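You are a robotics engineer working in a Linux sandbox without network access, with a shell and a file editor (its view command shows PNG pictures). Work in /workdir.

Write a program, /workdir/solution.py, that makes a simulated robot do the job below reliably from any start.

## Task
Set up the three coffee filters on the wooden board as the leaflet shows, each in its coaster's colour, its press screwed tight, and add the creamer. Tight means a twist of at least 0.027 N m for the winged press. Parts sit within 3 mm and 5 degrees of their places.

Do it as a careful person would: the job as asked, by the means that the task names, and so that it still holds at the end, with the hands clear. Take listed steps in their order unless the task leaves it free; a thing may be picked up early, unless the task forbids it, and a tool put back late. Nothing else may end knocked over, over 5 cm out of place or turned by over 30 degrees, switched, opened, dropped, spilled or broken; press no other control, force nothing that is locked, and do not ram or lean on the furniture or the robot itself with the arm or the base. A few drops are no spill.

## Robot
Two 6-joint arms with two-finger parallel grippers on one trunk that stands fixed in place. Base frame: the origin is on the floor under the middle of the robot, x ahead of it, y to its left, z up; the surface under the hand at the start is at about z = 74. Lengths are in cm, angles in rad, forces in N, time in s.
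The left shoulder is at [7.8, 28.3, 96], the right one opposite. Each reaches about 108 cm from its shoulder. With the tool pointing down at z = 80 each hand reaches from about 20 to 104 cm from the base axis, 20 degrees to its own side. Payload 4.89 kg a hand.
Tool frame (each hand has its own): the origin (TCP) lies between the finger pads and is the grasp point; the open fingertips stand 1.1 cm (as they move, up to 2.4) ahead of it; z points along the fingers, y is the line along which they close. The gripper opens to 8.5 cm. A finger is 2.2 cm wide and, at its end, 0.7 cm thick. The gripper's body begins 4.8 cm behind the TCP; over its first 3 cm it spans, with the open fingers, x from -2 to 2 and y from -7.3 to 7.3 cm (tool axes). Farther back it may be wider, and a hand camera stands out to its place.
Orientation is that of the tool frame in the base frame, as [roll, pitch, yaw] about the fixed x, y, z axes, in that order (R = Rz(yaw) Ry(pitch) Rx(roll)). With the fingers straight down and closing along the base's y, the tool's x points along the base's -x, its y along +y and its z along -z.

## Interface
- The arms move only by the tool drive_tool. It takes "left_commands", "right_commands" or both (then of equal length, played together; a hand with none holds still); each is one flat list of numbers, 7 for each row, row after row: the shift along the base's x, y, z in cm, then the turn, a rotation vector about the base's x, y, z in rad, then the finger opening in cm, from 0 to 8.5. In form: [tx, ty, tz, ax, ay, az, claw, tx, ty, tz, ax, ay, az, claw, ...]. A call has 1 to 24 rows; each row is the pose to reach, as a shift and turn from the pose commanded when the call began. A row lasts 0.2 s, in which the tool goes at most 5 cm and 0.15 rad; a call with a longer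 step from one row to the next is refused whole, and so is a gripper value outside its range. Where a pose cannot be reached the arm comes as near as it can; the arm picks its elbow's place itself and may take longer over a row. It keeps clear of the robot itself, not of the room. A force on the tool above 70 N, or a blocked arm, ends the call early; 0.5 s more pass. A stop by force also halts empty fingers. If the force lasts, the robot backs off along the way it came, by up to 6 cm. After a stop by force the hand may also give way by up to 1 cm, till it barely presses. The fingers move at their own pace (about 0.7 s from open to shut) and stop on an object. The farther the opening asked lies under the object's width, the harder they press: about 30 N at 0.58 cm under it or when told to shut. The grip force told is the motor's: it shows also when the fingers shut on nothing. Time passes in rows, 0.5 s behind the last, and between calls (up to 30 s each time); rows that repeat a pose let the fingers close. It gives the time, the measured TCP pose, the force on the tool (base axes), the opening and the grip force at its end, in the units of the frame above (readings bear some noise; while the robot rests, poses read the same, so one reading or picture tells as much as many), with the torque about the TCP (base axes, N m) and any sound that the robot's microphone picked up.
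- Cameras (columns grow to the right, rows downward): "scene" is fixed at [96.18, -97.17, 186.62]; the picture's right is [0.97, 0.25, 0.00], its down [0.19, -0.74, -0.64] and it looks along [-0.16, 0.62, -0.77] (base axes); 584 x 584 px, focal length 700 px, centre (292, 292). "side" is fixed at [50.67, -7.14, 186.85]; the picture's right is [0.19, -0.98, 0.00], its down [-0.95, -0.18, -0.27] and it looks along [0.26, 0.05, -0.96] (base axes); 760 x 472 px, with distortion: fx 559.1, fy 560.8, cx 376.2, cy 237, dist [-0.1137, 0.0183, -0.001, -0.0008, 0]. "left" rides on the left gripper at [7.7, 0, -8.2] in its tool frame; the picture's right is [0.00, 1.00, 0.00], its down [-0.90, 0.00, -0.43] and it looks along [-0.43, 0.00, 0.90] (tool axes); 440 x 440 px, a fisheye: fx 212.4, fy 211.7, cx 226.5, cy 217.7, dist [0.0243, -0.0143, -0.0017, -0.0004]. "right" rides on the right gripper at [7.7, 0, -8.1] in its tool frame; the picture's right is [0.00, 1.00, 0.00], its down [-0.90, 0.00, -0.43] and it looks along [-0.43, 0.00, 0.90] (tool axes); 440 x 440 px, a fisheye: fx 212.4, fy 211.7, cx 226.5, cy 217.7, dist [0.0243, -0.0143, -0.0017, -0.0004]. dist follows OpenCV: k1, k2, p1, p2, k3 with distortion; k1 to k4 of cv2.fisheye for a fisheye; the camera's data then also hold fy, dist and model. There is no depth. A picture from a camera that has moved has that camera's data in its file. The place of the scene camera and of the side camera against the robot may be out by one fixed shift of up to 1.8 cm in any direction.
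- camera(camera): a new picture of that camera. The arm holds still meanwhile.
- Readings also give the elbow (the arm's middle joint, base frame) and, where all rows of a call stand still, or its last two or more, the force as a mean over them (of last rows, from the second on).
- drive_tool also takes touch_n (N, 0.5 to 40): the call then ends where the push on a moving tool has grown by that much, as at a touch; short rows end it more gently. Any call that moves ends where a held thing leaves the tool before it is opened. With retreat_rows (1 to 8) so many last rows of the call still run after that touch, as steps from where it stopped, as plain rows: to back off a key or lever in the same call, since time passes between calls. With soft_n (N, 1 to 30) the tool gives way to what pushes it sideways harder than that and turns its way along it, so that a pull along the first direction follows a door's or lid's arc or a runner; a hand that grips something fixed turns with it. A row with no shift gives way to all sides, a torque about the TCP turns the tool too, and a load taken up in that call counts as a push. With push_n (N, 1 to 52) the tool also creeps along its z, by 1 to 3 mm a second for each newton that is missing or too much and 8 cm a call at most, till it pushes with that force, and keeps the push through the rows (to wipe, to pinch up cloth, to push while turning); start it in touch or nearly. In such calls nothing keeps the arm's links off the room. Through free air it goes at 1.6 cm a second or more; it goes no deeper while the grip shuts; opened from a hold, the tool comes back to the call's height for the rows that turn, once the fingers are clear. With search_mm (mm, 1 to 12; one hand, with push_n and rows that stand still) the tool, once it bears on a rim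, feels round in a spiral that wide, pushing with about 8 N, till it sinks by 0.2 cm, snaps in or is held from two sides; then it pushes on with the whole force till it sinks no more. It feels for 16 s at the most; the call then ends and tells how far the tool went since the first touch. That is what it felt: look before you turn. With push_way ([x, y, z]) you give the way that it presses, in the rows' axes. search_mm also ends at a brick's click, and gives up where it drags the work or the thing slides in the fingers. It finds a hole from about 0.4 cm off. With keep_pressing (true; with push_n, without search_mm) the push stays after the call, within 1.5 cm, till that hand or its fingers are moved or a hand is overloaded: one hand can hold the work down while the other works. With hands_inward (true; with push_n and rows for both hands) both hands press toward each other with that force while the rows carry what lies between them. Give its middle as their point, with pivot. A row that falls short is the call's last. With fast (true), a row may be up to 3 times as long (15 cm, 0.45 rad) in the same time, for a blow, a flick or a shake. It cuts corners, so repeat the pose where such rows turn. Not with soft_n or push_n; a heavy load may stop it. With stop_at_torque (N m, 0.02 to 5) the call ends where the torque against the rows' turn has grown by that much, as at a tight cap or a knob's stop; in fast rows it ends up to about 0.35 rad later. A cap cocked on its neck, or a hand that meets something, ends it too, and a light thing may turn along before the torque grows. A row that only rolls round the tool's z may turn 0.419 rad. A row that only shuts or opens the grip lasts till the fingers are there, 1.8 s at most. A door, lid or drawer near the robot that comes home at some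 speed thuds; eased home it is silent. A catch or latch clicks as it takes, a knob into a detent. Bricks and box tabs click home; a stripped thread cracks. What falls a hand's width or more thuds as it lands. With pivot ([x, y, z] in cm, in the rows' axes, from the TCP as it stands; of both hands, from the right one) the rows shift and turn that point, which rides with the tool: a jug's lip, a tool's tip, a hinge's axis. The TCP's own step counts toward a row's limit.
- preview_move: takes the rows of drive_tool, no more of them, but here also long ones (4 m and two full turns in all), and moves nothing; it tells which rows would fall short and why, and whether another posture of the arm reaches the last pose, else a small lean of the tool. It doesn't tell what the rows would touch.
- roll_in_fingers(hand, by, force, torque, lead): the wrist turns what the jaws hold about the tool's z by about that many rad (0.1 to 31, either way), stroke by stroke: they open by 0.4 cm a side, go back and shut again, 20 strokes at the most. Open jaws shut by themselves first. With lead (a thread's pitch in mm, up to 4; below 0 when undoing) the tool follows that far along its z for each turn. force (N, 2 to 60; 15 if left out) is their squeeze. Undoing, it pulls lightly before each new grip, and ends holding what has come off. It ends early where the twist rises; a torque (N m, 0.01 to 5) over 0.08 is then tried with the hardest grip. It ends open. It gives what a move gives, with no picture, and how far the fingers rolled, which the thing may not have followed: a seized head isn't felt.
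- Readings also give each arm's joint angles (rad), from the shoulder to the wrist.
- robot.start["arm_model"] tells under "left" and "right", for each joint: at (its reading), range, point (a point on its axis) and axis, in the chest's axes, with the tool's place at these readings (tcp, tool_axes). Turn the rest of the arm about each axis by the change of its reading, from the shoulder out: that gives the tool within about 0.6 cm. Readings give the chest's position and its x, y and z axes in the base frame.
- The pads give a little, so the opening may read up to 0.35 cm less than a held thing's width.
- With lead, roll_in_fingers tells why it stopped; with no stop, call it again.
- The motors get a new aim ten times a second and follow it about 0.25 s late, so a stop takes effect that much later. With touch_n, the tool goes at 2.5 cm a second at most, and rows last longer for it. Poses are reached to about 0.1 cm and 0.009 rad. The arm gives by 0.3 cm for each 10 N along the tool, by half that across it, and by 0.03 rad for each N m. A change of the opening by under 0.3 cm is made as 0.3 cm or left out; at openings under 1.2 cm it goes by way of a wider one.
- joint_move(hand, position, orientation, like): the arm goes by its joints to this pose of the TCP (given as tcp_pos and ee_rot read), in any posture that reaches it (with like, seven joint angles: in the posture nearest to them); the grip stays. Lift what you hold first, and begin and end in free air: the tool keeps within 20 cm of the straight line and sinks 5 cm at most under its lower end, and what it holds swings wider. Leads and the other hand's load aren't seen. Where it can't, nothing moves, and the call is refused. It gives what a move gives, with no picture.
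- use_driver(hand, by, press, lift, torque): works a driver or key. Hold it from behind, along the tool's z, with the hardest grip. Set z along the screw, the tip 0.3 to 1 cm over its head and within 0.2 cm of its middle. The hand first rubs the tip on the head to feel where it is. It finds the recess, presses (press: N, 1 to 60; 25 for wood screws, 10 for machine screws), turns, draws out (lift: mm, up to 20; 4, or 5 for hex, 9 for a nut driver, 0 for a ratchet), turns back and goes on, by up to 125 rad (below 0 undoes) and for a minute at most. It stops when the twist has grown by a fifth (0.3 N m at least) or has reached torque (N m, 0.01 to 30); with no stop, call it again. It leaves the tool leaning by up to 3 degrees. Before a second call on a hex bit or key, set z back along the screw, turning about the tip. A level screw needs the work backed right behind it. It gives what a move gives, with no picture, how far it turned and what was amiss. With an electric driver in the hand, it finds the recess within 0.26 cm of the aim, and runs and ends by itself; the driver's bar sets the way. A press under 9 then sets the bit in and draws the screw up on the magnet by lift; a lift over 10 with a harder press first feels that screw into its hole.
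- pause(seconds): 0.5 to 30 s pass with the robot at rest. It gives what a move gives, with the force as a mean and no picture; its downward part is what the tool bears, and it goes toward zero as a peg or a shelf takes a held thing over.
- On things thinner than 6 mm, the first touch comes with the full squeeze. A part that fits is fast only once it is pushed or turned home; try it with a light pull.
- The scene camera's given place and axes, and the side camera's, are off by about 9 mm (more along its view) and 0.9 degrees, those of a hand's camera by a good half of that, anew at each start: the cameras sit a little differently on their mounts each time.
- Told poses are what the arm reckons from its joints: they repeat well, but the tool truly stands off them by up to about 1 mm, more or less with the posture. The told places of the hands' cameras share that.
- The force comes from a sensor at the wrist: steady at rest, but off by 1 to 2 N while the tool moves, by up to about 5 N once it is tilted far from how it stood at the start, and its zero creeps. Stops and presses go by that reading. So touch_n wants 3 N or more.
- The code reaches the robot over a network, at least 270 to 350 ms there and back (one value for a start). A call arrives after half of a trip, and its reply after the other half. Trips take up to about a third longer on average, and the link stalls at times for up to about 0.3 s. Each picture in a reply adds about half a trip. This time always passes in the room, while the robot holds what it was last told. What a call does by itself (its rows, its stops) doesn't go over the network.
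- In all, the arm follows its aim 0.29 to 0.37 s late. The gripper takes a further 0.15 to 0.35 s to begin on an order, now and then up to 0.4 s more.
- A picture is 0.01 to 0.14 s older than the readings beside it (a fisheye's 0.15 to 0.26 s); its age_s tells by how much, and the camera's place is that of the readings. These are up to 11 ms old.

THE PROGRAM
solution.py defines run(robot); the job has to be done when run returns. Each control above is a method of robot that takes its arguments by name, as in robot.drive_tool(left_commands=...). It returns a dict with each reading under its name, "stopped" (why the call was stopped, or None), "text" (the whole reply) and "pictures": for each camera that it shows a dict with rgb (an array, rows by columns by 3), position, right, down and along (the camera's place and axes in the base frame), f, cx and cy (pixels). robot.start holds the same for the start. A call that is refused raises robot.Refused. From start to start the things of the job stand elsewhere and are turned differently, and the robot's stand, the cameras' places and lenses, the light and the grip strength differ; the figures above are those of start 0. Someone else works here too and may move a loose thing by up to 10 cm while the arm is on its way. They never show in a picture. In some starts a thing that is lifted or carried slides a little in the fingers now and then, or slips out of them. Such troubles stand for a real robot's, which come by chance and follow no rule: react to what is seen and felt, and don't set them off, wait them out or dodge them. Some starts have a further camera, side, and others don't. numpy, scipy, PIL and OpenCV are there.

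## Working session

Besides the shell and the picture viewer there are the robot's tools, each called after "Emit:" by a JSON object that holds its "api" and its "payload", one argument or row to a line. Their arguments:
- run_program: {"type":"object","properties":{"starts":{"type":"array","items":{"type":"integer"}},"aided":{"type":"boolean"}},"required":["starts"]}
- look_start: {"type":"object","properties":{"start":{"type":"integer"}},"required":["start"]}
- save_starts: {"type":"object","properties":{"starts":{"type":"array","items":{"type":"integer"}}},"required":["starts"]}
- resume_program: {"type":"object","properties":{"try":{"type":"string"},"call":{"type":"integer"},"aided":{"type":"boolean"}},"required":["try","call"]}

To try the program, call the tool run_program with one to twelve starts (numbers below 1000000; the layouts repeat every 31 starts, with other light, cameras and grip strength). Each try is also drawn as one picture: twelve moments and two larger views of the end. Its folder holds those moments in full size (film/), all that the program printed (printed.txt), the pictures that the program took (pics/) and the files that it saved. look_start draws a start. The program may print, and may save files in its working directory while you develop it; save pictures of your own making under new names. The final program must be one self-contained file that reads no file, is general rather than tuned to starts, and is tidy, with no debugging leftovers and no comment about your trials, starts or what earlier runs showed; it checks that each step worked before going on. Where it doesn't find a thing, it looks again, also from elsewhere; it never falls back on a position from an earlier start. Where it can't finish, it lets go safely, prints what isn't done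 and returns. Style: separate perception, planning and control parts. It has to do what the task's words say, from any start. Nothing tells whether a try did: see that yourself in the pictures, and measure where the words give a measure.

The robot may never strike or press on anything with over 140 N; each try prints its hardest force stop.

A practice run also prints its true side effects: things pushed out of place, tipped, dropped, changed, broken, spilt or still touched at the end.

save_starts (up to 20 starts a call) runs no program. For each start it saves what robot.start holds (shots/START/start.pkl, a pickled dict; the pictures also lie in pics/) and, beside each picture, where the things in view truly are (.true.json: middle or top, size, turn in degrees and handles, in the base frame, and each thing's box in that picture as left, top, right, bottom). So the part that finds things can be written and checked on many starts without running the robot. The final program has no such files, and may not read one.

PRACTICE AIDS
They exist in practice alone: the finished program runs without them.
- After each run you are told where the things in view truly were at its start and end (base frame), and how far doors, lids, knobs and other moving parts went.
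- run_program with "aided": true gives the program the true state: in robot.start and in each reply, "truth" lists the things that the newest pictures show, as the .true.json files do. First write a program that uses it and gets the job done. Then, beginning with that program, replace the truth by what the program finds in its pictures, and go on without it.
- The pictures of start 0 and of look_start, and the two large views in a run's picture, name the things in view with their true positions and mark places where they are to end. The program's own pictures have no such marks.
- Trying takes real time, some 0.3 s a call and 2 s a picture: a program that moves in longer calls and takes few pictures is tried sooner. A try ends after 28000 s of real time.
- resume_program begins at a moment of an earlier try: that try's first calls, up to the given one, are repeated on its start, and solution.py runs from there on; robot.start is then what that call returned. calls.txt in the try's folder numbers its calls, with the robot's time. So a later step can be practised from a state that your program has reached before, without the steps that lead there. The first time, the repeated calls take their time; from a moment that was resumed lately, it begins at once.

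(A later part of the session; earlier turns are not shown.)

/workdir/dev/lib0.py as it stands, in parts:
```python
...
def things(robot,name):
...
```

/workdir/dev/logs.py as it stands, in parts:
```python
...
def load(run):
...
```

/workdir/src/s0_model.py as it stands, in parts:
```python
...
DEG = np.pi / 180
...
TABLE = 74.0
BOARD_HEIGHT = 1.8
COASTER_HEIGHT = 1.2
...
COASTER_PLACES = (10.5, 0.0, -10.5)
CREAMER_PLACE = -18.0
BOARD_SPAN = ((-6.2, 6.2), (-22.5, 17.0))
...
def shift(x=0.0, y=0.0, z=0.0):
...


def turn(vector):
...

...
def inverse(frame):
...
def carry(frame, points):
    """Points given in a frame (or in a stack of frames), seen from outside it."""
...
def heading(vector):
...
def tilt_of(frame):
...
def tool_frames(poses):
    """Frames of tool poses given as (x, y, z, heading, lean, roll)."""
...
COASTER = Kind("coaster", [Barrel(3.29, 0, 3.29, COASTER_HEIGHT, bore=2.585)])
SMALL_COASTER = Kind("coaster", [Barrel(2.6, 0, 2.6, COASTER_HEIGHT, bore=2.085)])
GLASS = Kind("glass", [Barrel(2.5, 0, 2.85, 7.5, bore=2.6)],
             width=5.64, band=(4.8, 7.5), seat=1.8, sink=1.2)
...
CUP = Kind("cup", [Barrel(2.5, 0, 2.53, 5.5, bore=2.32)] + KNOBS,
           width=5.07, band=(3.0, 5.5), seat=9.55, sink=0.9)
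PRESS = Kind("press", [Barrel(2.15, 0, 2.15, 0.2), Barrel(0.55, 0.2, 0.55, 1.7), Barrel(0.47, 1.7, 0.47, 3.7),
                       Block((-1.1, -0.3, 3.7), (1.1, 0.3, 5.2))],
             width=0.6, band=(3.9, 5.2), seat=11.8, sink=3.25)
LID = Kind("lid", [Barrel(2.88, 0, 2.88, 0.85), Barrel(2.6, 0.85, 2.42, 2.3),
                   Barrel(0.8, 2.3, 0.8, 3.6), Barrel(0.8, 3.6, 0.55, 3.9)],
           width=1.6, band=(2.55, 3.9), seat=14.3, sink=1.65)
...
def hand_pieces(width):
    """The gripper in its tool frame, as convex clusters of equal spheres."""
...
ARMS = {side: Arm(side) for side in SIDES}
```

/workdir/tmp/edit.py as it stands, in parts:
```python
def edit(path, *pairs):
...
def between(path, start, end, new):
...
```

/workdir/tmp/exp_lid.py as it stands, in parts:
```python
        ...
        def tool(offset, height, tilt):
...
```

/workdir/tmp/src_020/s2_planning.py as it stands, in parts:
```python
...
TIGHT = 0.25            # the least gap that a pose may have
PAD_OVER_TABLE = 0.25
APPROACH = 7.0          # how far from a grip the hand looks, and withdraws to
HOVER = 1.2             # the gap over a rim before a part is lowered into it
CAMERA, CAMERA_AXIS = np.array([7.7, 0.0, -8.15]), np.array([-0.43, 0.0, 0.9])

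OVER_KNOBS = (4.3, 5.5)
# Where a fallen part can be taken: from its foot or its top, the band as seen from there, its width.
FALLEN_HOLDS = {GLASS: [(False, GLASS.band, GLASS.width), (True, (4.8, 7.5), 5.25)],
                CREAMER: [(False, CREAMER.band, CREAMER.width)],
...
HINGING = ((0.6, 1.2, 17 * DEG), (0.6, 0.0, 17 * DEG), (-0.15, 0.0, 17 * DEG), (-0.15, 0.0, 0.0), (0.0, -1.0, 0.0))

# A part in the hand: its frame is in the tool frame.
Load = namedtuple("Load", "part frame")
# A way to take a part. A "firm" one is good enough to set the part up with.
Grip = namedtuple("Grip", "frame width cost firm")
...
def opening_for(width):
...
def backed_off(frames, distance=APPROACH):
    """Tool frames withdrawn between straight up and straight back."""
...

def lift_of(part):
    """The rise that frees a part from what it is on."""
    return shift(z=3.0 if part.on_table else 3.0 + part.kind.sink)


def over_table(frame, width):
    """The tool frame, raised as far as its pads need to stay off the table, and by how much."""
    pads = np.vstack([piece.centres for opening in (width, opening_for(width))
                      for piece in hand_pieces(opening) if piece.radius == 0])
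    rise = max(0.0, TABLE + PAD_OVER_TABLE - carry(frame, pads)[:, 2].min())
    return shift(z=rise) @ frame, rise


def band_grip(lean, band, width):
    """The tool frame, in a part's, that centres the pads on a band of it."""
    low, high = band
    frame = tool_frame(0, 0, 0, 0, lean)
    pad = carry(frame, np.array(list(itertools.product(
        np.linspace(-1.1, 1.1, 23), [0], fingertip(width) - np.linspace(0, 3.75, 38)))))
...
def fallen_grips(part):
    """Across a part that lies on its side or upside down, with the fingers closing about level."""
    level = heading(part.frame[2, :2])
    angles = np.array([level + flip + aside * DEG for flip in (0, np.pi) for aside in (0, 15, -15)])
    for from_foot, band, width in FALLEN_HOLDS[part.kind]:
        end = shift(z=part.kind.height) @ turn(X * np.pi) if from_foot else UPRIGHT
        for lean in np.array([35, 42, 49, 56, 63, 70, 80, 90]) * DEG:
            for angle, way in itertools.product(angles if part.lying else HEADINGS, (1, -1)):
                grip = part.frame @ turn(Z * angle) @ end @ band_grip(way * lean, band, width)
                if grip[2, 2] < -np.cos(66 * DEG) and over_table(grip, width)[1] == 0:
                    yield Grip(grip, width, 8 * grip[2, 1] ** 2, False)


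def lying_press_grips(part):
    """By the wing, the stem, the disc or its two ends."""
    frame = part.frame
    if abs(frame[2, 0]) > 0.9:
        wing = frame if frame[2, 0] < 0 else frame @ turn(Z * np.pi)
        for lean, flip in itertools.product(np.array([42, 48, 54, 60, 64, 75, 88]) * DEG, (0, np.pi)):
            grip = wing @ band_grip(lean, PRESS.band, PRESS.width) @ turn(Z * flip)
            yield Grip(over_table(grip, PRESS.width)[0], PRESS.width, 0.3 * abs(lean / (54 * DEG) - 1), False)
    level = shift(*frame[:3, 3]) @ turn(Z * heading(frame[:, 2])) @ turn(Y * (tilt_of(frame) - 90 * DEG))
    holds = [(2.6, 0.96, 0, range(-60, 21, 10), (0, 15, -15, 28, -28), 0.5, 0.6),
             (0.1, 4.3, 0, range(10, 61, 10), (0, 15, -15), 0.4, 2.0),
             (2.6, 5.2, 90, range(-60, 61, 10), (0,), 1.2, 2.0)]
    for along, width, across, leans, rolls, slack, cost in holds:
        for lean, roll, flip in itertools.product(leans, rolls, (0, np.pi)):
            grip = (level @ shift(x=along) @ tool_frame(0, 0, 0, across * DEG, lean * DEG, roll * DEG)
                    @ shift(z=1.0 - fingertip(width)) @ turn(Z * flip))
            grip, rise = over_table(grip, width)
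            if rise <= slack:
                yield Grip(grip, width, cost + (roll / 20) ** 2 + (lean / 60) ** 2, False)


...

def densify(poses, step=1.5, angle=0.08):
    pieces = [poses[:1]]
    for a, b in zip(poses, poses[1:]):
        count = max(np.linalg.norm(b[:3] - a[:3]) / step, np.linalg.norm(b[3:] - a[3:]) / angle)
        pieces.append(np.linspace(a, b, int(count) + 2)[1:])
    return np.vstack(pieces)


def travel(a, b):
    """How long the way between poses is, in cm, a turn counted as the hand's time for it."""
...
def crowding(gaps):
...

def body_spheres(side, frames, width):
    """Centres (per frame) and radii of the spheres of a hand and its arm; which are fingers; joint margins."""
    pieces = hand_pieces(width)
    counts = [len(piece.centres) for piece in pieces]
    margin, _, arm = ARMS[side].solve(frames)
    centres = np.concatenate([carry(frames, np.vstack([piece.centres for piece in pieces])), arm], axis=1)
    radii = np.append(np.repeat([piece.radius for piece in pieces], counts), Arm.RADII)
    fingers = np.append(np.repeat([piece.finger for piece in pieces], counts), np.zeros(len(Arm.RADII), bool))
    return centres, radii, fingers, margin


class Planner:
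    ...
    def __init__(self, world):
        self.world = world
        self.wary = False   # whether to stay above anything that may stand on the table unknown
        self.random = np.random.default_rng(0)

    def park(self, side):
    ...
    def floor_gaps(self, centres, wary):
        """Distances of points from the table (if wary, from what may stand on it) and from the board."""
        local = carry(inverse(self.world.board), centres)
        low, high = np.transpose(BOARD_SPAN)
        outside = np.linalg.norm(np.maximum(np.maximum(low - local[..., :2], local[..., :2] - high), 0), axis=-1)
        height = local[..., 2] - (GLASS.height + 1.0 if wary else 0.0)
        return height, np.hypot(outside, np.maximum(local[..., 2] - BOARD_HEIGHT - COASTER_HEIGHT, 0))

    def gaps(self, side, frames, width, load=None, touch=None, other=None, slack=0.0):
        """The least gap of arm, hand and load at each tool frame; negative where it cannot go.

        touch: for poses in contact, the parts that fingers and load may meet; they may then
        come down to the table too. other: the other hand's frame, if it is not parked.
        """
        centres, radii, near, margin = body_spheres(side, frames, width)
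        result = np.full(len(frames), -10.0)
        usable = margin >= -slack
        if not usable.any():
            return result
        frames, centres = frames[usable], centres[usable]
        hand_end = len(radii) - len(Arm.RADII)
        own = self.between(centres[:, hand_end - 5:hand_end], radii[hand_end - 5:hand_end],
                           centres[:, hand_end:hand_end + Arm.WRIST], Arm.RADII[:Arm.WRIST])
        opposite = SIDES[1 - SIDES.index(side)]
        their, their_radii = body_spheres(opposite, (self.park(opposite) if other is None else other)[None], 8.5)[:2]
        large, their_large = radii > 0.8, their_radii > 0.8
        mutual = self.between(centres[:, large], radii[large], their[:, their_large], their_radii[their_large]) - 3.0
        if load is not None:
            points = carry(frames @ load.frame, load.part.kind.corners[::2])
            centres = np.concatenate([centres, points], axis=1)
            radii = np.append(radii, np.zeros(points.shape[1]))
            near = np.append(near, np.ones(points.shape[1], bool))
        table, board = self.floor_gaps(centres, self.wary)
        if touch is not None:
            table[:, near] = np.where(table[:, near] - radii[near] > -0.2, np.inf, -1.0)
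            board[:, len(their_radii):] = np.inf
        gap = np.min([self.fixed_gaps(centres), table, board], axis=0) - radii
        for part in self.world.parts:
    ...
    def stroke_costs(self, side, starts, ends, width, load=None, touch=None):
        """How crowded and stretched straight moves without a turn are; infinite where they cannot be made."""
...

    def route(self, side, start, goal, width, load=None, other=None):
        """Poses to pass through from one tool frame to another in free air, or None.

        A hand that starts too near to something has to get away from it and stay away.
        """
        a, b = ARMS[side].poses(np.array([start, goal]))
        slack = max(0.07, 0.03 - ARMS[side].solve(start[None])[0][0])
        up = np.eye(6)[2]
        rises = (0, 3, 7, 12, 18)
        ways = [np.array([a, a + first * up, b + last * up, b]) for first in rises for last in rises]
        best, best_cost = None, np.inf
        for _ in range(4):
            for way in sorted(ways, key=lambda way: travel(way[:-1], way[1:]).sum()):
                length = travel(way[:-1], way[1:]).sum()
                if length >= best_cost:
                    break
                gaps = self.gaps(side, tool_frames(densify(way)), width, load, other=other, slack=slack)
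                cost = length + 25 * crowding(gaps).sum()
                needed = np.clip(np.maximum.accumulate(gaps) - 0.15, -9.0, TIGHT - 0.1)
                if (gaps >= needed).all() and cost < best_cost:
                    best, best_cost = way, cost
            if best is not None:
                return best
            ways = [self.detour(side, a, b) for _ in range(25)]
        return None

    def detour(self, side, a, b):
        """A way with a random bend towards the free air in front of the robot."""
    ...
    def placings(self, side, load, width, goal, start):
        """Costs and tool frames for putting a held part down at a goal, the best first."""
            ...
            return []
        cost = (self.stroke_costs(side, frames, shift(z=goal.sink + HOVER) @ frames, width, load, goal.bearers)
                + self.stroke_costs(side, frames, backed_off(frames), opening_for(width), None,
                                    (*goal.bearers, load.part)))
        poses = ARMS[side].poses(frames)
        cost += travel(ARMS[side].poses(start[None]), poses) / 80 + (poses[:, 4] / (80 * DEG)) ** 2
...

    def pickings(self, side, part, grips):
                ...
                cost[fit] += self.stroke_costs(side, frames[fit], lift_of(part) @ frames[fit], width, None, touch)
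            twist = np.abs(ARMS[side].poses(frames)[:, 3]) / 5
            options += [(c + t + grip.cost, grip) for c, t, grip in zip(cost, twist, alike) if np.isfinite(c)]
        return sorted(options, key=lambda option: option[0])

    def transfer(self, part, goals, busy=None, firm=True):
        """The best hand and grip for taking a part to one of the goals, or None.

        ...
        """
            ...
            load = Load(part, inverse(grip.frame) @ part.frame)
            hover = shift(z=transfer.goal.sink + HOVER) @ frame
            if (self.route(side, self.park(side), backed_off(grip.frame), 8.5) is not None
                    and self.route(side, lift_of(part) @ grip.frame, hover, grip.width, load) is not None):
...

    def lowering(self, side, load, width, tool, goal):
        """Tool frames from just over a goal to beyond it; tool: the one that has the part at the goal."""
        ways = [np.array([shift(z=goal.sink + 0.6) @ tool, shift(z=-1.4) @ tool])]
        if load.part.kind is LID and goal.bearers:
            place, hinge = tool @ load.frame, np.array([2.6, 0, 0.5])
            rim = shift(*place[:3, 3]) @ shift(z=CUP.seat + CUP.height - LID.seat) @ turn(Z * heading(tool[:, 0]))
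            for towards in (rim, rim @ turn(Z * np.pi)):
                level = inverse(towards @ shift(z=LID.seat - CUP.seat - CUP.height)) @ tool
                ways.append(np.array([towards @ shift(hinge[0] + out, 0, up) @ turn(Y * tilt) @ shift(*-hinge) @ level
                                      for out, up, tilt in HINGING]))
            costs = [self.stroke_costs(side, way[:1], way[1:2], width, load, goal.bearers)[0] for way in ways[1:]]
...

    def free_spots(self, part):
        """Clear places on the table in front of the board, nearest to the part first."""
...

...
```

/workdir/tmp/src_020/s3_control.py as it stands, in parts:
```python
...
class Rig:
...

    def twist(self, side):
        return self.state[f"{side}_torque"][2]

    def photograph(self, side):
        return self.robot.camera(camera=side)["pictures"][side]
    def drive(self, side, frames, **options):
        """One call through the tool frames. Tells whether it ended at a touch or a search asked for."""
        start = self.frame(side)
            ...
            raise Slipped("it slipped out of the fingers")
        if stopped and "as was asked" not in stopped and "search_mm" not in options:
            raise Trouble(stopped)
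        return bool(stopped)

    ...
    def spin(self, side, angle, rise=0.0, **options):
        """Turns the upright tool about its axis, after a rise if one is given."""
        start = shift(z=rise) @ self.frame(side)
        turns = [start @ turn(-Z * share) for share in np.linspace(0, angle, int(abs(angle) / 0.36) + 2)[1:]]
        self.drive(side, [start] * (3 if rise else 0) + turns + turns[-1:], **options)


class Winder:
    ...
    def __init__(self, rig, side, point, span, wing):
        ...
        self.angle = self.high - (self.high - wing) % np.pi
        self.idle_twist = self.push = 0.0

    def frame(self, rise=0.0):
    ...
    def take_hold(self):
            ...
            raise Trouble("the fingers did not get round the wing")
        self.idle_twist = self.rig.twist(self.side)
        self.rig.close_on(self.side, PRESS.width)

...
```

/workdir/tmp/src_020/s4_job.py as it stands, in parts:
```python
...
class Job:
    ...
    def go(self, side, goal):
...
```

```bash
cd /workdir && sed -n 290,540p src/s4_job.py; cat src/s9_debug.py
```

```text
        neighbours = sorted((other for other in self.world.parts if not other.placed and other not in parts),
                            key=lambda other: min(np.linalg.norm(other.middle - part.middle) for part in parts))
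        transfer = self.planner.staging(parts, self.busy) or self.planner.staging(neighbours[:3], self.busy)
        if transfer is None:
            raise Trouble("no hand can take the part")
        self.pick(transfer)
        self.put_aside(transfer.side, transfer.goal)

    # ---- checking the stacks -----------------------------------------------

    def seat_of(self, kind, colour):
        return self.world.coaster(colour) @ shift(z=kind.seat)

    def goal_for(self, kind, colour):
        return Goal(self.seat_of(kind, colour), all_round(UPRIGHT), kind.sink, tuple(self.stacks[colour]))

    def next_kind(self, colour):
        kinds = (CREAMER,) if colour == "grey" else STACK
        return next(iter(kinds[len(self.stacks[colour]):]), None)

    def add(self, part, colour):
        part.placed = True
        self.stacks[colour].append(part)

    def confirm(self, colour, pictures):
        """Whether any of the pictures shows the top part of a stack sitting right.

        If none does, the part counts as loose again where it is seen, or else as missing.
        """
        stack, seen = self.stacks[colour], []
        part = stack[-1]
        for picture in pictures:
            frame, fit = (fit_in_cup(picture, part, stack[2]) if part.kind is PRESS
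                          else fit_on_stack(picture, part, self.world.parts, loose=True))
            if fit.support >= SURE:
                if sits_right(part.kind, inverse(self.seat_of(part.kind, colour)) @ frame):
                    return True
                seen.append((fit.support, frame))
        stack.pop().placed = False
        if part.kind is PRESS:
            self.tight.discard(colour)
        if seen:
            part.frame = max(seen, key=lambda entry: entry[0])[1]
        else:
            self.world.forget(part)
        return False

    def views_of(self, colour):
        stack = self.stacks[colour]
        height = stack[-1].middle[2] - TABLE + 2.0 if stack else BOARD_HEIGHT + COASTER_HEIGHT
        return self.circle_round((self.world.coaster(colour) @ shift(z=height))[:3, 3], 23, 3)

    def inspect(self, colour):
        """Brings what is known of a stack up to date, also when a part has dropped onto it."""
        while self.stacks[colour] and not self.confirm(colour, self.views_of(colour)):
            print(f"the top of the {colour} stack is not as it should be")
        kind = self.next_kind(colour)
        for tint in {colour, "grey"}:
            if (kind, tint) in self.world.missing():
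                part = Part(kind, tint, self.seat_of(kind, colour))
                self.world.parts.append(part)
                self.add(part, colour)
                self.confirm(colour, self.views_of(colour))

    # ---- the steps ---------------------------------------------------------

    def set_up(self, kind, colour):
        stack = self.stacks[colour]
        side = self.fetch(kind, colour)
        part = self.loads[side].part
        coaster = Part(SMALL_COASTER if kind is CREAMER else COASTER, colour,
                       self.world.coaster(colour) @ shift(z=BOARD_HEIGHT))
        place = self.bring(side, self.goal_for(kind, colour), stack[:3][-1] if stack else coaster)
        self.add(part, colour)
        if kind is PRESS:
            self.thread_on(side)
        self.release(side, place)
        if kind is not PRESS and not self.confirm(colour, itertools.chain([self.look(side)], self.views_of(colour))):
            raise Trouble("it does not sit right")

    def thread_on(self, side):
        """Gets a press that bears on the post in its cup down over it, to where the thread begins."""
        for _ in range(3):
            if (self.rig.frame(side) @ self.loads[side].frame)[2, 3] < TABLE + (THREAD_START + PRESS.seat) / 2:
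                return
            self.rig.feel_for_hole(side)

    def tighten(self, colour):
        """Screws a press down until its cup turns along against more than the twist asked for."""
        rig, stack = self.rig, self.stacks[colour]
        cup, press = stack[2:4]
        point = (self.world.coaster(colour) @ shift(z=THREAD_START + PRESS.band[0] + fingertip(PRESS.width)))[:3, 3]
        side, span = self.planner.screwing(point, stack, self.busy)
        self.use(side)
        self.go(side, Winder(rig, side, point, span, press.bearing).frame(3.2))
        rig.open_to(side, Winder.OPENING)
        picture = self.look(side)
        self.locate(picture, cup)
        press.frame = shift(*(cup.frame - press.frame)[:2, 3]) @ press.frame
        frame, fit = fit_in_cup(picture, press, cup)
        if fit.support < SURE or not sits_right(PRESS, inverse(self.seat_of(PRESS, colour)) @ frame):
            raise Trouble("the press is not to be seen upright in its cup")
        winder = Winder(rig, side, point, span, heading(frame[:, 0]))
        try:
            winder.take_hold()
            self.screw_down(winder, cup)
            self.tight.add(colour)
            self.align(winder, cup)
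            winder.ease_off()
        finally:
            winder.let_go()
            press.frame = shift(*point[:2], TABLE + THREAD_END) @ turn(Z * winder.angle)

    def knobs(self, side, cup):
        cup.frame = fit_knobs(self.look(side), cup, self.world.parts)
        return cup.bearing

    def screw_down(self, winder, cup):
        winder.wind(4.5 * np.pi, PUSH)
        push, followed, before = PUSH, 0, self.knobs(winder.side, cup)
        for _ in range(16):
            twist = winder.wind(np.pi / 2, push)
            after = self.knobs(winder.side, cup)
            followed = followed + 1 if abs(wrap(before - after, np.pi)) > 65 * DEG else 0
            print("SCREW", round(wrap(before - after, np.pi) / DEG), round(twist, 3), push)  # debug
            if followed >= 2 and twist > 1.5 * TIGHT_TWIST:
                return
            push, before = HARD_PUSH if followed >= 2 else push, after
        raise Trouble("the press does not get tight")

    def align(self, winder, cup):
        """Turns the tight press on, and its cup with it, until the knobs point along the board."""
        for _ in range(5):
            error = (cup.bearing - heading(self.world.board[:, 1])) % np.pi
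            if abs(wrap(error, np.pi)) < 2 * DEG:
                return
            winder.wind(error - 12 * DEG if error > 30 * DEG else error, PUSH)
            self.knobs(winder.side, cup)

    def steps(self):
        """The next step of each stack that is not finished, in the leaflet's order."""
        todo = []
        for colour in self.world.colours[:2] + ("grey",) + self.world.colours[2:]:
            kind = self.next_kind(colour)
            if kind is LID and colour not in self.tight:
                todo.append(Step(STACK.index(PRESS), f"screwing the {colour} filter's press tight",
                                 partial(self.tighten, colour)))
            elif kind is CREAMER:
                todo.append(Step(0, "the creamer", partial(self.set_up, kind, colour)))
            elif kind is not None:
                todo.append(Step(STACK.index(kind), f"the {kind.name} of the {colour} filter",
                                 partial(self.set_up, kind, colour)))
        return sorted(todo, key=lambda step: step.level)

    # ---- coping with trouble -----------------------------------------------

    def recover(self):
        """After a trouble: an empty hand, clear of everything, and the table near it known again."""
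        rig, side = self.rig, self.busy
        point = rig.frame(side)[:3, 3]
        self.free_hand(side)
        if rig.frame(side)[2, 3] < TABLE + 22:
            rig.shift_to(side, self.planner.retreat(side, rig.frame(side), rig.width(side)), 0.4)
        for colour in self.stacks:
            if np.linalg.norm(self.world.coaster(colour)[:2, 3] - point[:2]) < 12:
                self.inspect(colour)
        if not self.world.missing():
            self.forget_gone(next(self.circle_round(np.append(point[:2], TABLE), 28, 1)))
        self.search(point)

    def free_hand(self, side):
        """Puts down what the hand holds; what it has lost counts as missing."""
        for way in (self.put_away, self.put_away, self.put_straight_down):
            if self.loads[side] is not None and self.rig.held[side] is not None:
                self.attempt("putting a part down", partial(way, side))
        if self.loads[side] is not None:
            self.world.forget(self.loads[side].part)
            self.loads[side] = None
            self.rig.open_to(side, min(8.5, self.rig.opening[side] + 1.6))

    def put_away(self, side):
        rig, part = self.rig, self.loads[side].part
        rig.feel_to(side, shift(z=part.kind.sink + HOVER) @ rig.frame(side))
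        self.measure_load(side, self.look(side))
        goal = self.planner.way_out(side, self.loads[side], rig.width(side), rig.frame(side))
        if goal is None:
            raise Trouble("there is no free spot within reach")
        self.put_aside(side, goal)

    def put_straight_down(self, side):
        rig = self.rig
        rig.feel_to(side, shift(z=TABLE - rig.frame(side)[2, 3]) @ rig.frame(side))
        part = self.loads[side].part
        self.world.forget(part)
        self.release(side, part.frame)

    @staticmethod
    def attempt(name, action, tries=1):
        """Whether the action worked. No fault may end the job while a hand still holds something."""
        for _ in range(tries):
            try:
                action()
                return True
            except Exception as trouble:
                print(f"trouble with {name}: {trouble}")
                _fault(trouble)  # debug
        return False

    def work(self):
        """Does the steps, then checks the stacks and mends what is amiss."""
        failures = Counter()
        for _ in range(3):
            while todo := [step for step in self.steps() if failures[step.name] < TRIES]:
                if self.attempt(todo[0].name, todo[0].action):
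                    print("done:", todo[0].name)
                else:
                    failures[todo[0].name] += 1
                    self.attempt("clearing up", self.recover, 3)
            before = [step.name for step in self.steps()]
            for colour in self.stacks:
                self.attempt(f"checking the {colour} stack", partial(self.inspect, colour), 2)
            if [step.name for step in self.steps()] == before:
                return

    def do(self):
        if not self.attempt("finding the things", self.get_bearings, 3):
            print("NOT DONE: the whole job")
            return
        self.work()
        for side in SIDES:
            self.attempt("moving the hands clear", partial(self.use, side), 2)
        for step in self.steps():
            print(f"NOT DONE: {step.name}, and what comes after it there")


Step = namedtuple("Step", "level name action")


def run(robot):
    Job(robot).do()
from s4_job import *  # build: drop
import pickle as _pickle, time as _time, sys as _sys, traceback as _tb
_run, _look, _photo, _drive = run, Job.look, Rig.photograph, Rig.drive
_LOG = []
_KIND = {"glass": GLASS, "plate": PLATE, "cup": CUP, "lid": LID, "creamer": CREAMER, "press": PRESS}
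_STATE = dict(calls=0, rig=None)


def _note(*words):
    rig = _STATE["rig"]
    with open("trace.txt", "a") as f:
        print(f"[{_STATE['calls']:4d} {rig.state['time_s'] if rig else 0:7.1f}]", *words, file=f)


def _fault(error):
    if isinstance(error, _Abort):
        raise error
    if not isinstance(error, Trouble):
        print(_tb.format_exc())


class _Abort(BaseException):
    pass


def _where(depth=2):
    names, frame = [], _sys._getframe(depth)
    while frame and len(names) < 4:
        if not frame.f_code.co_name.startswith("_"):
            names.append(frame.f_code.co_name)
        frame = frame.f_back
    return "<".join(names)


def _photograph(self, side):
    reply = self.robot.camera(camera=side)
    _STATE["calls"] += 1
    self.last_truth = reply.get("truth")
    self.last_data = reply["pictures"][side]
    return self.last_data


def _logged_drive(self, side, frames, **options):
    _STATE["rig"] = self
    _STATE["calls"] += 1
    if _STATE["calls"] > 1200:
        raise _Abort("too many calls")
    try:
        return _drive(self, side, frames, **options)
    finally:
        pose = ARMS[side].poses(self.frame(side)[None])[0]
        _note(side[0].upper(), len(frames), options or "", pose[:3].round(2), (pose[3:] / DEG).round(0), "w", self.opening[side].__round__(2), self.width(side),
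              self.state[f"{side}_grip_force"], "F", self.force(side), "Tz", self.twist(side), (self.state["stopped"] or "")[:30],
              [l for l in self.state["text"].splitlines() if any(w in l for w in ("sound", "heard", "thud", "crack", "click", "microphone"))] or "", _where())


def _true_of(part, truth):
    best = None
    for t in truth or []:
        words = t["name"].split()
        if _KIND.get(words[-1]) is part.kind and part.colour in (words[0], "grey"):
            d = np.array(t["centre"]) - part.middle
            if best is None or np.linalg.norm(d) < np.linalg.norm(best[0]):
                best = (d, t)
    return best


def _versus(label, part, truth):
    best = _true_of(part, truth)
    if best:
        _note("   TRUTH", label, part, "true-believed", best[0].round(2), "true", best[1]["centre"], "tilt", best[1]["tilt"], "/", round(tilt_of(part.frame) / DEG, 1),
              "yaw", best[1]["yaw"], "/", round(heading(part.frame[:, 0]) / DEG))


def _logged_look(self, side):
    picture = _look(self, side)
    record = dict(side=side, data=dict(self.rig.last_data), truth=self.rig.last_truth, mount=self.mounts[side],
                  frames={s: self.rig.frame(s) for s in SIDES}, widths={s: self.rig.width(s) for s in SIDES},
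                  board=self.world.board, time=self.rig.state["time_s"], index=len(_LOG), where=_where(), colours=self.world.colours,
                  parts=[(p.kind.name, p.colour, p.frame, p.placed) for p in self.world.parts], leaflet=self.world.leaflet,
                  load=None if self.loads[side] is None else (self.loads[side].part.kind.name, self.loads[side].frame))
    _note("LOOK", len(_LOG), side, _where())
    _LOG.append(None)
    with open("log.pkl", "ab") as f:
        _pickle.dump(record, f)
    return picture


_measure, _regrip, _fit_on_stack, _print = Job.measure_load, Job.regrip, fit_on_stack, print


def _logged_measure(self, side, picture):
    before = self.loads[side].frame
    result = _measure(self, side, picture)
    change = self.loads[side].frame @ inverse(before)
    _note("   LOAD moved", (self.loads[side].frame - before)[:3, 3].round(2), (Rotation.from_matrix(change[:3, :3]).as_rotvec() / DEG).round(1))
    _versus("load", self.loads[side].part, self.rig.last_truth)
    return result


def _logged_regrip(self, picture, part, tool, limit):
    try:
        return _regrip(self, picture, part, tool, limit)
    finally:
        _versus("regrip", part, self.rig.last_truth)


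def fit_on_stack(picture, part, others, **options):
    frame, fit = _fit_on_stack(picture, part, others, **options)
    _note("   STACK", part, options, (frame - part.frame)[:3, 3].round(2), "support", round(fit.support, 2))
    _versus("stack", Part(part.kind, part.colour, frame), _STATE["rig"].last_truth)
    return frame, fit


_knobs, _fit_in_cup = Job.knobs, fit_in_cup


def _logged_knobs(self, side, cup):
    result = _knobs(self, side, cup)
    _versus("knobs", cup, self.rig.last_truth)
    _versus("knobs", [s for s in self.stacks.values() if cup in s][0][3], self.rig.last_truth)
    return result


def fit_in_cup(picture, press, cup):
    frame, fit = _fit_in_cup(picture, press, cup)
    _note("   INCUP", frame[:3, 3].round(2), "support", round(fit.support, 2), fit.count)
    _versus("incup", Part(PRESS, "grey", frame), _STATE["rig"].last_truth)
    return frame, fit


Job.knobs = _logged_knobs


def print(*words, **options):
    if options or not str(words[0]).startswith(("done:", "SCREW")):
        _print(*words, **options)
    if not options:
        _note("PRINT", *words)


Rig.photograph, Rig.drive, Job.look, Job.measure_load, Job.regrip = _photograph, _logged_drive, _logged_look, _logged_measure, _logged_regrip


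def run(robot):
    np.set_printoptions(suppress=True, linewidth=200)
    try:
        _run(robot)
    except (Exception, _Abort):
        print(_tb.format_exc())
    print("cpu", round(_time.process_time(), 1), "sim", _STATE["rig"].state["time_s"])
```

```bash
cd /workdir && cat tmp/edit.py && cat > tmp/p2.py <<'EOF'
from edit import *
edit(L,
('''HOVER = 1.2             # the gap over a rim before a part is lowered into it
''', ''),
('''# A part in the hand: its frame is in the tool frame.
''', '''# A part in the hand: its frame is in the tool frame, or None once it is let go.
'''),
('''def lift_of(part):
    """The rise that frees a part from what it is on."""
    return shift(z=3.0 if part.on_table else 3.0 + part.kind.sink)


def over_table(frame, width):
    """The tool frame, raised as far as its pads need to stay off the table, and by how much."""
    pads = np.vstack([piece.centres for opening in (width, opening_for(width))
                      for piece in hand_pieces(opening) if piece.radius == 0])
    rise = max(0.0, TABLE + PAD_OVER_TABLE - carry(frame, pads)[:, 2].min())
    return shift(z=rise) @ frame, rise
''', '''def lift_of(part):
    """The rise that frees a part from what it is on."""
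    return shift(z=max(3.0, part.kind.sag + 0.8) + (0.0 if part.on_table else part.kind.sink))


def hover_of(kind, goal):
    """The rise from a goal at which a part stays clear of it, even if it slides in the fingers."""
    return shift(z=goal.sink + kind.sag + 0.6)


def over_floor(frame, width, part):
    """The tool frame, raised as far as its pads need to stay off what the part lies on, and by how much."""
    pads = np.vstack([piece.centres for opening in (width, opening_for(width))
                      for piece in hand_pieces(opening) if piece.radius == 0])
    floor = TABLE if part.on_table else TABLE + max(part.floor, BOARD_HEIGHT) + 0.1
    rise = max(0.0, floor + PAD_OVER_TABLE - carry(frame, pads)[:, 2].min())
    return shift(z=rise) @ frame, rise
'''),
('''and over_table(grip, width)[1] == 0:''', '''and over_floor(grip, width, part)[1] == 0:'''),
('''    """By the wing, the stem, the disc or its two ends."""
    frame = part.frame
    if abs(frame[2, 0]) > 0.9:
        wing = frame if frame[2, 0] < 0 else frame @ turn(Z * np.pi)
        for lean, flip in itertools.product(np.array([42, 48, 54, 60, 64, 75, 88]) * DEG, (0, np.pi)):
            grip = wing @ band_grip(lean, PRESS.band, PRESS.width) @ turn(Z * flip)
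            yield Grip(over_table(grip, PRESS.width)[0], PRESS.width, 0.3 * abs(lean / (54 * DEG) - 1), False)
    level = shift(*frame[:3, 3]) @ turn(Z * heading(frame[:, 2])) @ turn(Y * (tilt_of(frame) - 90 * DEG))
    holds = [(2.6, 0.96, 0, range(-60, 21, 10), (0, 15, -15, 28, -28), 0.5, 0.6),
             (0.1, 4.3, 0, range(10, 61, 10), (0, 15, -15), 0.4, 2.0),
             (2.6, 5.2, 90, range(-60, 61, 10), (0,), 1.2, 2.0)]
''', '''    """By the faces or the edges of the wing, by the stem, by the disc or by its two ends."""
    frame = part.frame
    for quarter, width in enumerate((PRESS.width, WING_WIDTH) * 2):
        wing = frame @ turn(Z * quarter * 90 * DEG)
        if wing[2, 0] < 0 and abs(wing[2, 1]) < 0.35:
            for lean, flip in itertools.product(np.array([42, 48, 54, 60, 64, 75, 88]) * DEG, (0, np.pi)):
                grip = wing @ band_grip(lean, PRESS.band, width) @ turn(Z * flip)
                yield Grip(over_floor(grip, width, part)[0], width, 0.3 * abs(lean / (54 * DEG) - 1), False)
    level = shift(*frame[:3, 3]) @ turn(Z * heading(frame[:, 2])) @ turn(Y * (tilt_of(frame) - 90 * DEG))
    holds = [(2.6, 0.96, 0, range(-60, 21, 10), (0, 15, -15, 28, -28), 0.5, 0.6),
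             (0.1, 4.3, 0, range(10, 61, 10), (0, 15, -15), 0.4, 2.0)]
    if abs(frame[2, 0]) > 0.9:
        holds.append((2.6, 5.2, 90, range(-60, 61, 10), (0,), 1.2, 2.0))
'''),
('''            grip, rise = over_table(grip, width)
''', '''            grip, rise = over_floor(grip, width, part)
'''),
('''OVER_KNOBS = (4.3, 5.5)
''', '''OVER_KNOBS = (4.3, 5.5)
WING_WIDTH = 2.2
'''),
('''        self.random = np.random.default_rng(0)
''', '''        self.misses = Counter()     # how often each (kind, width) of grip has failed
        self.random = np.random.default_rng(0)
'''),
('''        """Distances of points from the table (if wary, from what may stand on it) and from the board."""
        local = carry(inverse(self.world.board), centres)
        low, high = np.transpose(BOARD_SPAN)
        outside = np.linalg.norm(np.maximum(np.maximum(low - local[..., :2], local[..., :2] - high), 0), axis=-1)
        height = local[..., 2] - (GLASS.height + 1.0 if wary else 0.0)
        return height, np.hypot(outside, np.maximum(local[..., 2] - BOARD_HEIGHT - COASTER_HEIGHT, 0))
''', '''        """Distances of points from the table (if wary, from what may stand on it) and from the board."""
        local = carry(inverse(self.world.board), centres)
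        x, y, z = np.moveaxis(local, -1, 0)
        rings = [np.hypot(x, y - place) - COASTER.radius for place in COASTER_PLACES]
        rings.append(np.hypot(x, y - CREAMER_PLACE) - SMALL_COASTER.radius)
        board = np.minimum(np.hypot(beside_board(local), np.maximum(z - BOARD_HEIGHT, 0)),
                           np.hypot(np.maximum(np.min(rings, axis=0), 0), np.maximum(z - BOARD_HEIGHT - COASTER_HEIGHT, 0)))
        return z - (GLASS.height + 1.0 if wary else 0.0), board
'''),
('''def body_spheres(side, frames, width):''', '''def beside_board(local):
    """How far points, given in the board's frame, are beside the board."""
    low, high = np.transpose(BOARD_SPAN)
    return np.linalg.norm(np.maximum(np.maximum(low - local[..., :2], local[..., :2] - high), 0), axis=-1)


def body_spheres(side, frames, width):'''),
('''        touch: for poses in contact, the parts that fingers and load may meet; they may then
        come down to the table too. other: the other hand's frame, if it is not parked.
''', '''        touch: for poses in contact, the parts that fingers and load may meet; they may then
        come down to the table too. In free air, room is left for the load to slide down.
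        other: the other hand's frame, if it is not parked.
'''),
('''        if load is not None:
            points = carry(frames @ load.frame, load.part.kind.corners[::2])
''', '''        if load is not None and load.frame is not None:
            points = carry(frames @ load.frame, load.part.kind.corners[::2])
            if touch is None:
                points = np.concatenate([points, points - load.part.kind.sag * Z], axis=1)
'''),
('''    def route(self, side, start, goal, width, load=None, other=None):
        """Poses to pass through from one tool frame to another in free air, or None.

        A hand that starts too near to something has to get away from it and stay away.
        """
''', '''    def hazards(self, frames, load):
        """How much harm the load would do if it fell at each tool frame: more from high up, and on other things."""
        kind = load.part.kind
        middles = (frames @ load.frame @ shift(z=kind.height / 2))[:, :3, 3]
        beside = [np.linalg.norm((middles - part.middle)[:, :2], axis=1) - part.kind.radius
                  for part in self.world.parts if part is not load.part]
        beside.append(beside_board(carry(inverse(self.world.board), middles)))
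        return (middles[:, 2] - TABLE) / 8 + 2 * np.clip(1 - (np.min(beside, axis=0) - kind.radius) / 3, 0, 2)

    def route(self, side, start, goal, width, load=None, other=None, rounds=1):
        """Poses to pass through from one tool frame to another in free air, or None.

        A hand that starts too near to something has to get away from it and stay away.
        rounds: in how many rounds, at the least, ways are tried.
        """
'''),
('''        for _ in range(4):
            for way in sorted(ways, key=lambda way: travel(way[:-1], way[1:]).sum()):
                length = travel(way[:-1], way[1:]).sum()
                if length >= best_cost:
                    break
                gaps = self.gaps(side, tool_frames(densify(way)), width, load, other=other, slack=slack)
                cost = length + 25 * crowding(gaps).sum()
                needed = np.clip(np.maximum.accumulate(gaps) - 0.15, -9.0, TIGHT - 0.1)
                if (gaps >= needed).all() and cost < best_cost:
                    best, best_cost = way, cost
            if best is not None:
                return best
            ways = [self.detour(side, a, b) for _ in range(25)]
        return None
''', '''        for done in range(4):
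            if best is not None and done >= rounds:
                break
            for cost, way in sorted(((self.effort(way, load), way) for way in ways), key=lambda entry: entry[0]):
                if cost >= best_cost:
                    break
                gaps = self.gaps(side, tool_frames(densify(way)), width, load, other=other, slack=slack)
                cost += 25 * crowding(gaps).sum()
                needed = np.clip(np.maximum.accumulate(gaps) - 0.15, -9.0, TIGHT - 0.1)
                if (gaps >= needed).all() and cost < best_cost:
                    best, best_cost = way, cost
            ways = [self.detour(side, a, b) if best is None else self.sidestep(a, b) for _ in range(40)]
        return best

    def effort(self, way, load):
        """The length of a way, in which the stretches count more where a load had better not fall."""
        poses = densify(way)
        steps = travel(poses[:-1], poses[1:])
        return steps.sum() + (0.0 if load is None else steps @ self.hazards(tool_frames(poses[1:]), load))

    def sidestep(self, a, b):
        """A way with a random bend to the side, low down."""
        via = a + self.random.uniform(0.3, 1.0) * (b - a)
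        via[:2] += self.random.normal(0, 0.3 * np.linalg.norm((b - a)[:2]), 2)
        via[2] = min(a[2], b[2]) + self.random.uniform(0.5, 3.0)
        rise = np.eye(6)[2]
        climb = max(b[2] - via[2], 0.0) * self.random.choice([0.0, 0.6, 1.0])
        return np.array([a, a + rise, via, via + climb * rise, b + self.random.choice([0, 2]) * rise, b])
'''),
('''        cost = (self.stroke_costs(side, frames, shift(z=goal.sink + HOVER) @ frames, width, load, goal.bearers)
                + self.stroke_costs(side, frames, backed_off(frames), opening_for(width), None,
                                    (*goal.bearers, load.part)))
''', '''        cost = (self.stroke_costs(side, frames, hover_of(load.part.kind, goal) @ frames, width, load, goal.bearers)
                + self.stroke_costs(side, frames, backed_off(frames), opening_for(width), Load(load.part, None),
                                    goal.bearers))
'''),
('''            twist = np.abs(ARMS[side].poses(frames)[:, 3]) / 5
            options += [(c + t + grip.cost, grip) for c, t, grip in zip(cost, twist, alike) if np.isfinite(c)]
''', '''            cost += np.abs(ARMS[side].poses(frames)[:, 3]) / 5 + 1.5 * self.misses[part.kind, width]
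            options += [(more + grip.cost, grip) for more, grip in zip(cost, alike) if np.isfinite(more)]
'''),
('''            hover = shift(z=transfer.goal.sink + HOVER) @ frame
''', '''            hover = hover_of(part.kind, transfer.goal) @ frame
'''),
)
between(L, '    def lowering(self', '    def free_spots(', '''    def lowering(self, side, load, width, tool, goal):
        """Tool frames that lead from the hover to beyond a goal; tool: the one that has the part at the goal."""
        if load.part.kind is LID and goal.bearers:
            ways = [hinging(tool, load, heading(tool[:, 0]) + flip) for flip in (0, np.pi)]
            costs = [self.stroke_costs(side, way[:1], way[1:2], width, load, goal.bearers)[0] for way in ways]
            if np.isfinite(min(costs)):
                return ways[np.argmin(costs)]
        return [shift(z=goal.sink + 0.6) @ tool, shift(z=-1.4) @ tool]

''')
edit(L, ('''def densify(poses''', '''def hinging(tool, load, direction):
    """Tool frames that hook a lid over its cup's rim on that side, and level it; tool: the one that has it home."""
    depth, hinge = CUP.seat + CUP.height - LID.seat, np.array([2.6, 0, 0.5])
    seat = shift(*(tool @ load.frame)[:3, 3]) @ turn(Z * direction)
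    return np.array([seat @ shift(hinge[0] + out, 0, depth + up) @ turn(Y * tilt) @ shift(*-hinge) @ inverse(seat) @ tool
                     for out, up, tilt in HINGING])


def densify(poses'''))

edit(C,
('''        if stopped and "as was asked" not in stopped and "search_mm" not in options:
''', '''        if stopped and "asked" not in stopped and "search_mm" not in options:
'''),
('''    def twist(self, side):
        return self.state[f"{side}_torque"][2]

''', '''    def twist(self, side):  # debug
        return self.state[f"{side}_torque"][2]  # debug

'''),
('''        """One call through the tool frames. Tells whether it ended at a touch or a search asked for."""''',
 '''        """One call through the tool frames. Tells whether it ended at a touch, twist or search asked for."""'''),
('''        """Turns the upright tool about its axis, after a rise if one is given."""''',
 '''        """Turns the upright tool about its axis, after a rise if one is given. Tells whether it was stopped."""'''),
('''        self.drive(side, [start] * (3 if rise else 0) + turns + turns[-1:], **options)''',
 '''        return self.drive(side, [start] * (3 if rise else 0) + turns + turns[-1:], **options)'''),
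('''        self.idle_twist = self.push = 0.0
''', '''        self.push = 0.0
'''),
('''        self.idle_twist = self.rig.twist(self.side)
''', ''),
)
EOF
cd tmp && python3 p2.py && grep -n "wind\|stop_at" -r ../runs/022*/printed.txt | head -20; ls; cat ../tmp/exp*.py 2>/dev/null | head -80
```

```text
def edit(path, *pairs):
    s = open(path).read()
    for old, new in pairs:
        assert s.count(old) == 1, (path, s.count(old), old[:80])
        s = s.replace(old, new)
    open(path, 'w').write(s)
def between(path, start, end, new):
    s = open(path).read()
    assert s.count(start) == 1, (path, s.count(start), start)
    i = s.index(start); j = s.index(end, i + 1) if end else len(s)
    open(path, 'w').write(s[:i] + new + s[j:])
M, P, L, C, J, D = ('/workdir/src/' + n for n in ('s0_model.py', 's1_perception.py', 's2_planning.py', 's3_control.py', 's4_job.py', 's9_debug.py'))
KL.pkl
a.png
cal_013_start1.pkl
cal_013_start2.pkl
cal_013_start3.pkl
cal_013_start4.pkl
cal_013_start5.pkl
cal_013_start6.pkl
cal_013_start7.pkl
cal_013_start8.pkl
edit.py
exp_lid.py
exp_press.py
exp_twist.py
mont.py
mount9_left.npy
mount9_right.npy
o1
o2
p1.py
p1.txt
p2.py
p2.txt
scatter.png
scene_0.png
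scene_12.png
scene_18.png
scene_24.png
scene_30.png
scene_6.png
src_014
src_015
src_020
stats.py
def run(robot):
    np.set_printoptions(suppress=True, linewidth=200, precision=2)
    rig = Rig(robot); side = "right"; rig.opening[side] = 0.8
    rng = np.random.default_rng(1)
    t0 = rig.frame(side)
    held = inverse(t0) @ shift(73.1, 10.5, 91.15)
    def truth():
        t = robot.camera(camera=side)["truth"]
        return [(x["name"][4:7], x["centre"], x["tilt"]) for x in t if x["name"] in ("red phin lid", "red brewing cup")]
    out = []
    for n in range(24):
        e = rng.uniform(-0.2, 0.2, 2) * 1.15
        way = (-30, 150)[n % 2]
        rim = shift(73.15 + e[0], 10.5 + e[1], 89.05)
        def tool(offset, height, tilt):
            return rim @ turn(Z * way * DEG) @ shift(2.6 + offset, 0, height) @ turn(Y * tilt * DEG) @ shift(-2.6, 0, -0.55) @ turn(-Z * way * DEG) @ inverse(held)
        rig.shift_to(side, tool(0.6, 1.2, 17), 0.5)
        log = []
        for stage in ((0.6, 0, 17), (-0.12, 0, 17), (-0.12, 0, 0), (0, -0.7, 0)):
            touched = rig.feel_to(side, tool(*stage), 0.2, 3.0)
            log.append(round((rig.frame(side) @ held)[2, 3] - 89.05, 2))
            if touched:
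                break
        print(n, e, way, [float(v) for v in log], truth())
        rig.shift_to(side, tool(0, 1.7, 0), 0.3)
def run(robot):
    np.set_printoptions(suppress=True, linewidth=200, precision=2)
    rig = Rig(robot); side = "right"; rig.opening[side] = 0.0
    t0 = rig.frame(side)
    def truth():
        t = robot.camera(camera=side)["truth"]
        return [(x["name"][5:8], x["centre"], x["tilt"], x["yaw"]) for x in t if x["name"] in ("winged press", "gold brewing cup", "gold drip plate") and abs(x["centre"][1]) < 2]
    print(truth())
    rig.drive(side, [shift(0.12, 0.0, 0.3) @ t0] * 3)
    rig.feel_to(side, shift(0.12, 0, -1.5) @ t0, 0.25, 3.0)
    print(rig.frame(side)[:3, 3], truth())
    r = robot.drive_tool(right_commands=[0.0] * 7, push_n=4, search_mm=3, push_way=[0, 0, -1])
    print(r["text"][:700]); print(r["stopped"])
    print(truth())
def run(robot):
    np.set_printoptions(suppress=True, linewidth=200, precision=3)
    rig = Rig(robot); side = "right"; rig.opening[side] = 0.0
    def truth():
        t = robot.camera(camera=side)["truth"]
        return [(x["name"][5:9], x["yaw"]) for x in t if abs(x["centre"][1] + 20.5) < 2 and abs(x["centre"][0] - 73) < 2]
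    def stroke(deg, rows, **kw):
        a = ARMS[side].poses(rig.frame(side)[None])[0][3]
        cmds = [[0, 0, 0, 0, 0, -deg * DEG * (i + 1) / rows, rig.opening[side]] for i in range(rows)]
        rig.state = robot.drive_tool(right_commands=[float(v) for r in cmds for v in r], **kw)
        b = ARMS[side].poses(rig.frame(side)[None])[0][3]
        tz = [rig.twist(side)]
        deg and print(*kw.values(), "turned", round((a - b) / DEG, 1), "Fz", rig.force(side)[2], "Tz", tz, (rig.state["stopped"] or "")[:20])
    def still():
        out = []
        for _ in range(6):
            rig.state = robot.pause(seconds=0.5); out.append(rig.twist(side))
        print("   still", out, round(np.mean(out), 3), rig.force(side)[2])
    def regrip():
        rig.open_to(side, 1.8); still(); rig.spin(side, np.pi, 2.8)
        rig.feel_to(side, shift(z=-2.8) @ rig.frame(side)); still(); rig.open_to(side, 0.0)
    print(truth())
    def series(push, limits):
        for limit in limits:
            stroke(0, 5, push_n=push)
            stroke(12, 4, push_n=push, stop_at_torque=limit)
            if "crack" in rig.state["text"]: print("CRACK")
        print(truth())
    series(4, (0.02, 0.03, 0.045, 0.06))
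    series(8, (0.04, 0.06, 0.08, 0.11))
    regrip()
    series(14, (0.05, 0.08, 0.11, 0.15, 0.2))
    series(22, (0.1, 0.15, 0.2, 0.3))
```

```bash
cd /workdir && ls runs | tail -15 && cat runs/022*/trace.txt | cut -c1-230 | head -60
```

```text
015_start6
016_start2
017_start2
018_start2
019_start2
020_start10
020_start11
020_start12
020_start3
020_start4
020_start6
020_start7
020_start8
021_start12
022_start12
[   0     0.0] PRINT [(' gla', -110.0), ('drip', -20.0), ('brew', -121.0), ('d pr', -41.0)]
[   0     0.0] PRINT 4 0.02 turned 12.0 Fz 4.2 Tz [-0.01] 
[   0     0.0] PRINT 4 0.03 turned 11.7 Fz 4.2 Tz [-0.03] 
[   0     0.0] PRINT 4 0.045 turned 7.2 Fz 1.6 Tz [-0.01] stopped in row 3 (ri
[   0     0.0] PRINT 4 0.06 turned 11.8 Fz 4.8 Tz [-0.02] 
[   0     0.0] PRINT [(' gla', -110.0), ('drip', -60.0), ('brew', -164.0), ('d pr', -84.0)]
[   0     0.0] PRINT 8 0.04 turned 0.4 Fz 1.6 Tz [-0.04] stopped in row 2 (ri
[   0     0.0] PRINT 8 0.06 turned 11.7 Fz 7.6 Tz [-0.01] 
[   0     0.0] PRINT 8 0.08 turned 12.0 Fz 6.8 Tz [-0.01] 
[   0     0.0] PRINT 8 0.11 turned 12.1 Fz 8.9 Tz [-0.01] 
[   0     0.0] PRINT [(' gla', -111.0), ('drip', -91.0), ('brew', 159.0), ('d pr', -120.0)]
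[   1  1215.3] R 1  [ 73.18 -20.41  91.41] [-120.    0.    0.] w 1.8 1.79 0.1 F [0.  0.6 0.3] Tz -0.03   open_to<regrip<run<<module>
[   1  1223.0] PRINT    still [-0.04, -0.03, -0.04, -0.02, -0.04, -0.03] -0.033 0.5
[   2  1226.5] R 13  [ 73.1  -20.4   93.81] [60. -0. -0.] w 1.8 1.79 0.0 F [0. 0. 0.] Tz -0.02   spin<regrip<run<<module>
[   3  1228.9] R 7 {'touch_n': 4.0} [ 73.12 -20.39  91.01] [60. -0. -0.] w 1.8 1.79 0.1 F [0.2 0.1 0.4] Tz -0.02   feel_to<regrip<run<<module>
[   3  1236.7] PRINT    still [-0.01, -0.02, -0.02, -0.01, -0.01, -0.02] -0.015 0.7
[   4  1238.2] R 1  [ 73.12 -20.39  91.02] [60. -0. -0.] w 0.0 0.59 43.5 F [0.2 0.2 0.6] Tz -0.01   open_to<regrip<run<<module>
[   4  1241.4] PRINT 14 0.05 turned 0.5 Fz 1.8 Tz [-0.04] stopped in row 2 (ri
[   4  1244.7] PRINT 14 0.08 turned 2.6 Fz 2.0 Tz [-0.04] stopped in row 3 (ri
[   4  1249.1] PRINT 14 0.11 turned 10.4 Fz 2.2 Tz [-0.04] stopped in row 4 (ri
[   4  1253.7] PRINT 14 0.15 turned 12.0 Fz 14.1 Tz [0.02] 
[   4  1257.8] PRINT 14 0.2 turned 11.7 Fz 14.5 Tz [0.01] 
[   4  1257.8] PRINT [(' gla', -113.0), ('drip', -121.0), ('brew', 122.0), ('d pr', -158.0)]
[   4  1261.3] PRINT 22 0.1 turned 0.9 Fz 2.2 Tz [-0.05] stopped in row 2 (ri
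[   4  1264.8] PRINT 22 0.15 turned 4.6 Fz 4.5 Tz [-0.06] stopped in row 3 (ri
[   4  1269.3] PRINT 22 0.2 turned 11.6 Fz 22.4 Tz [0.03] 
[   4  1273.4] PRINT 22 0.3 turned 12.0 Fz 20.4 Tz [0.03] 
[   4  1273.4] PRINT [(' gla', -116.0), ('drip', -143.0), ('brew', 93.0), ('d pr', 173.0)]
```

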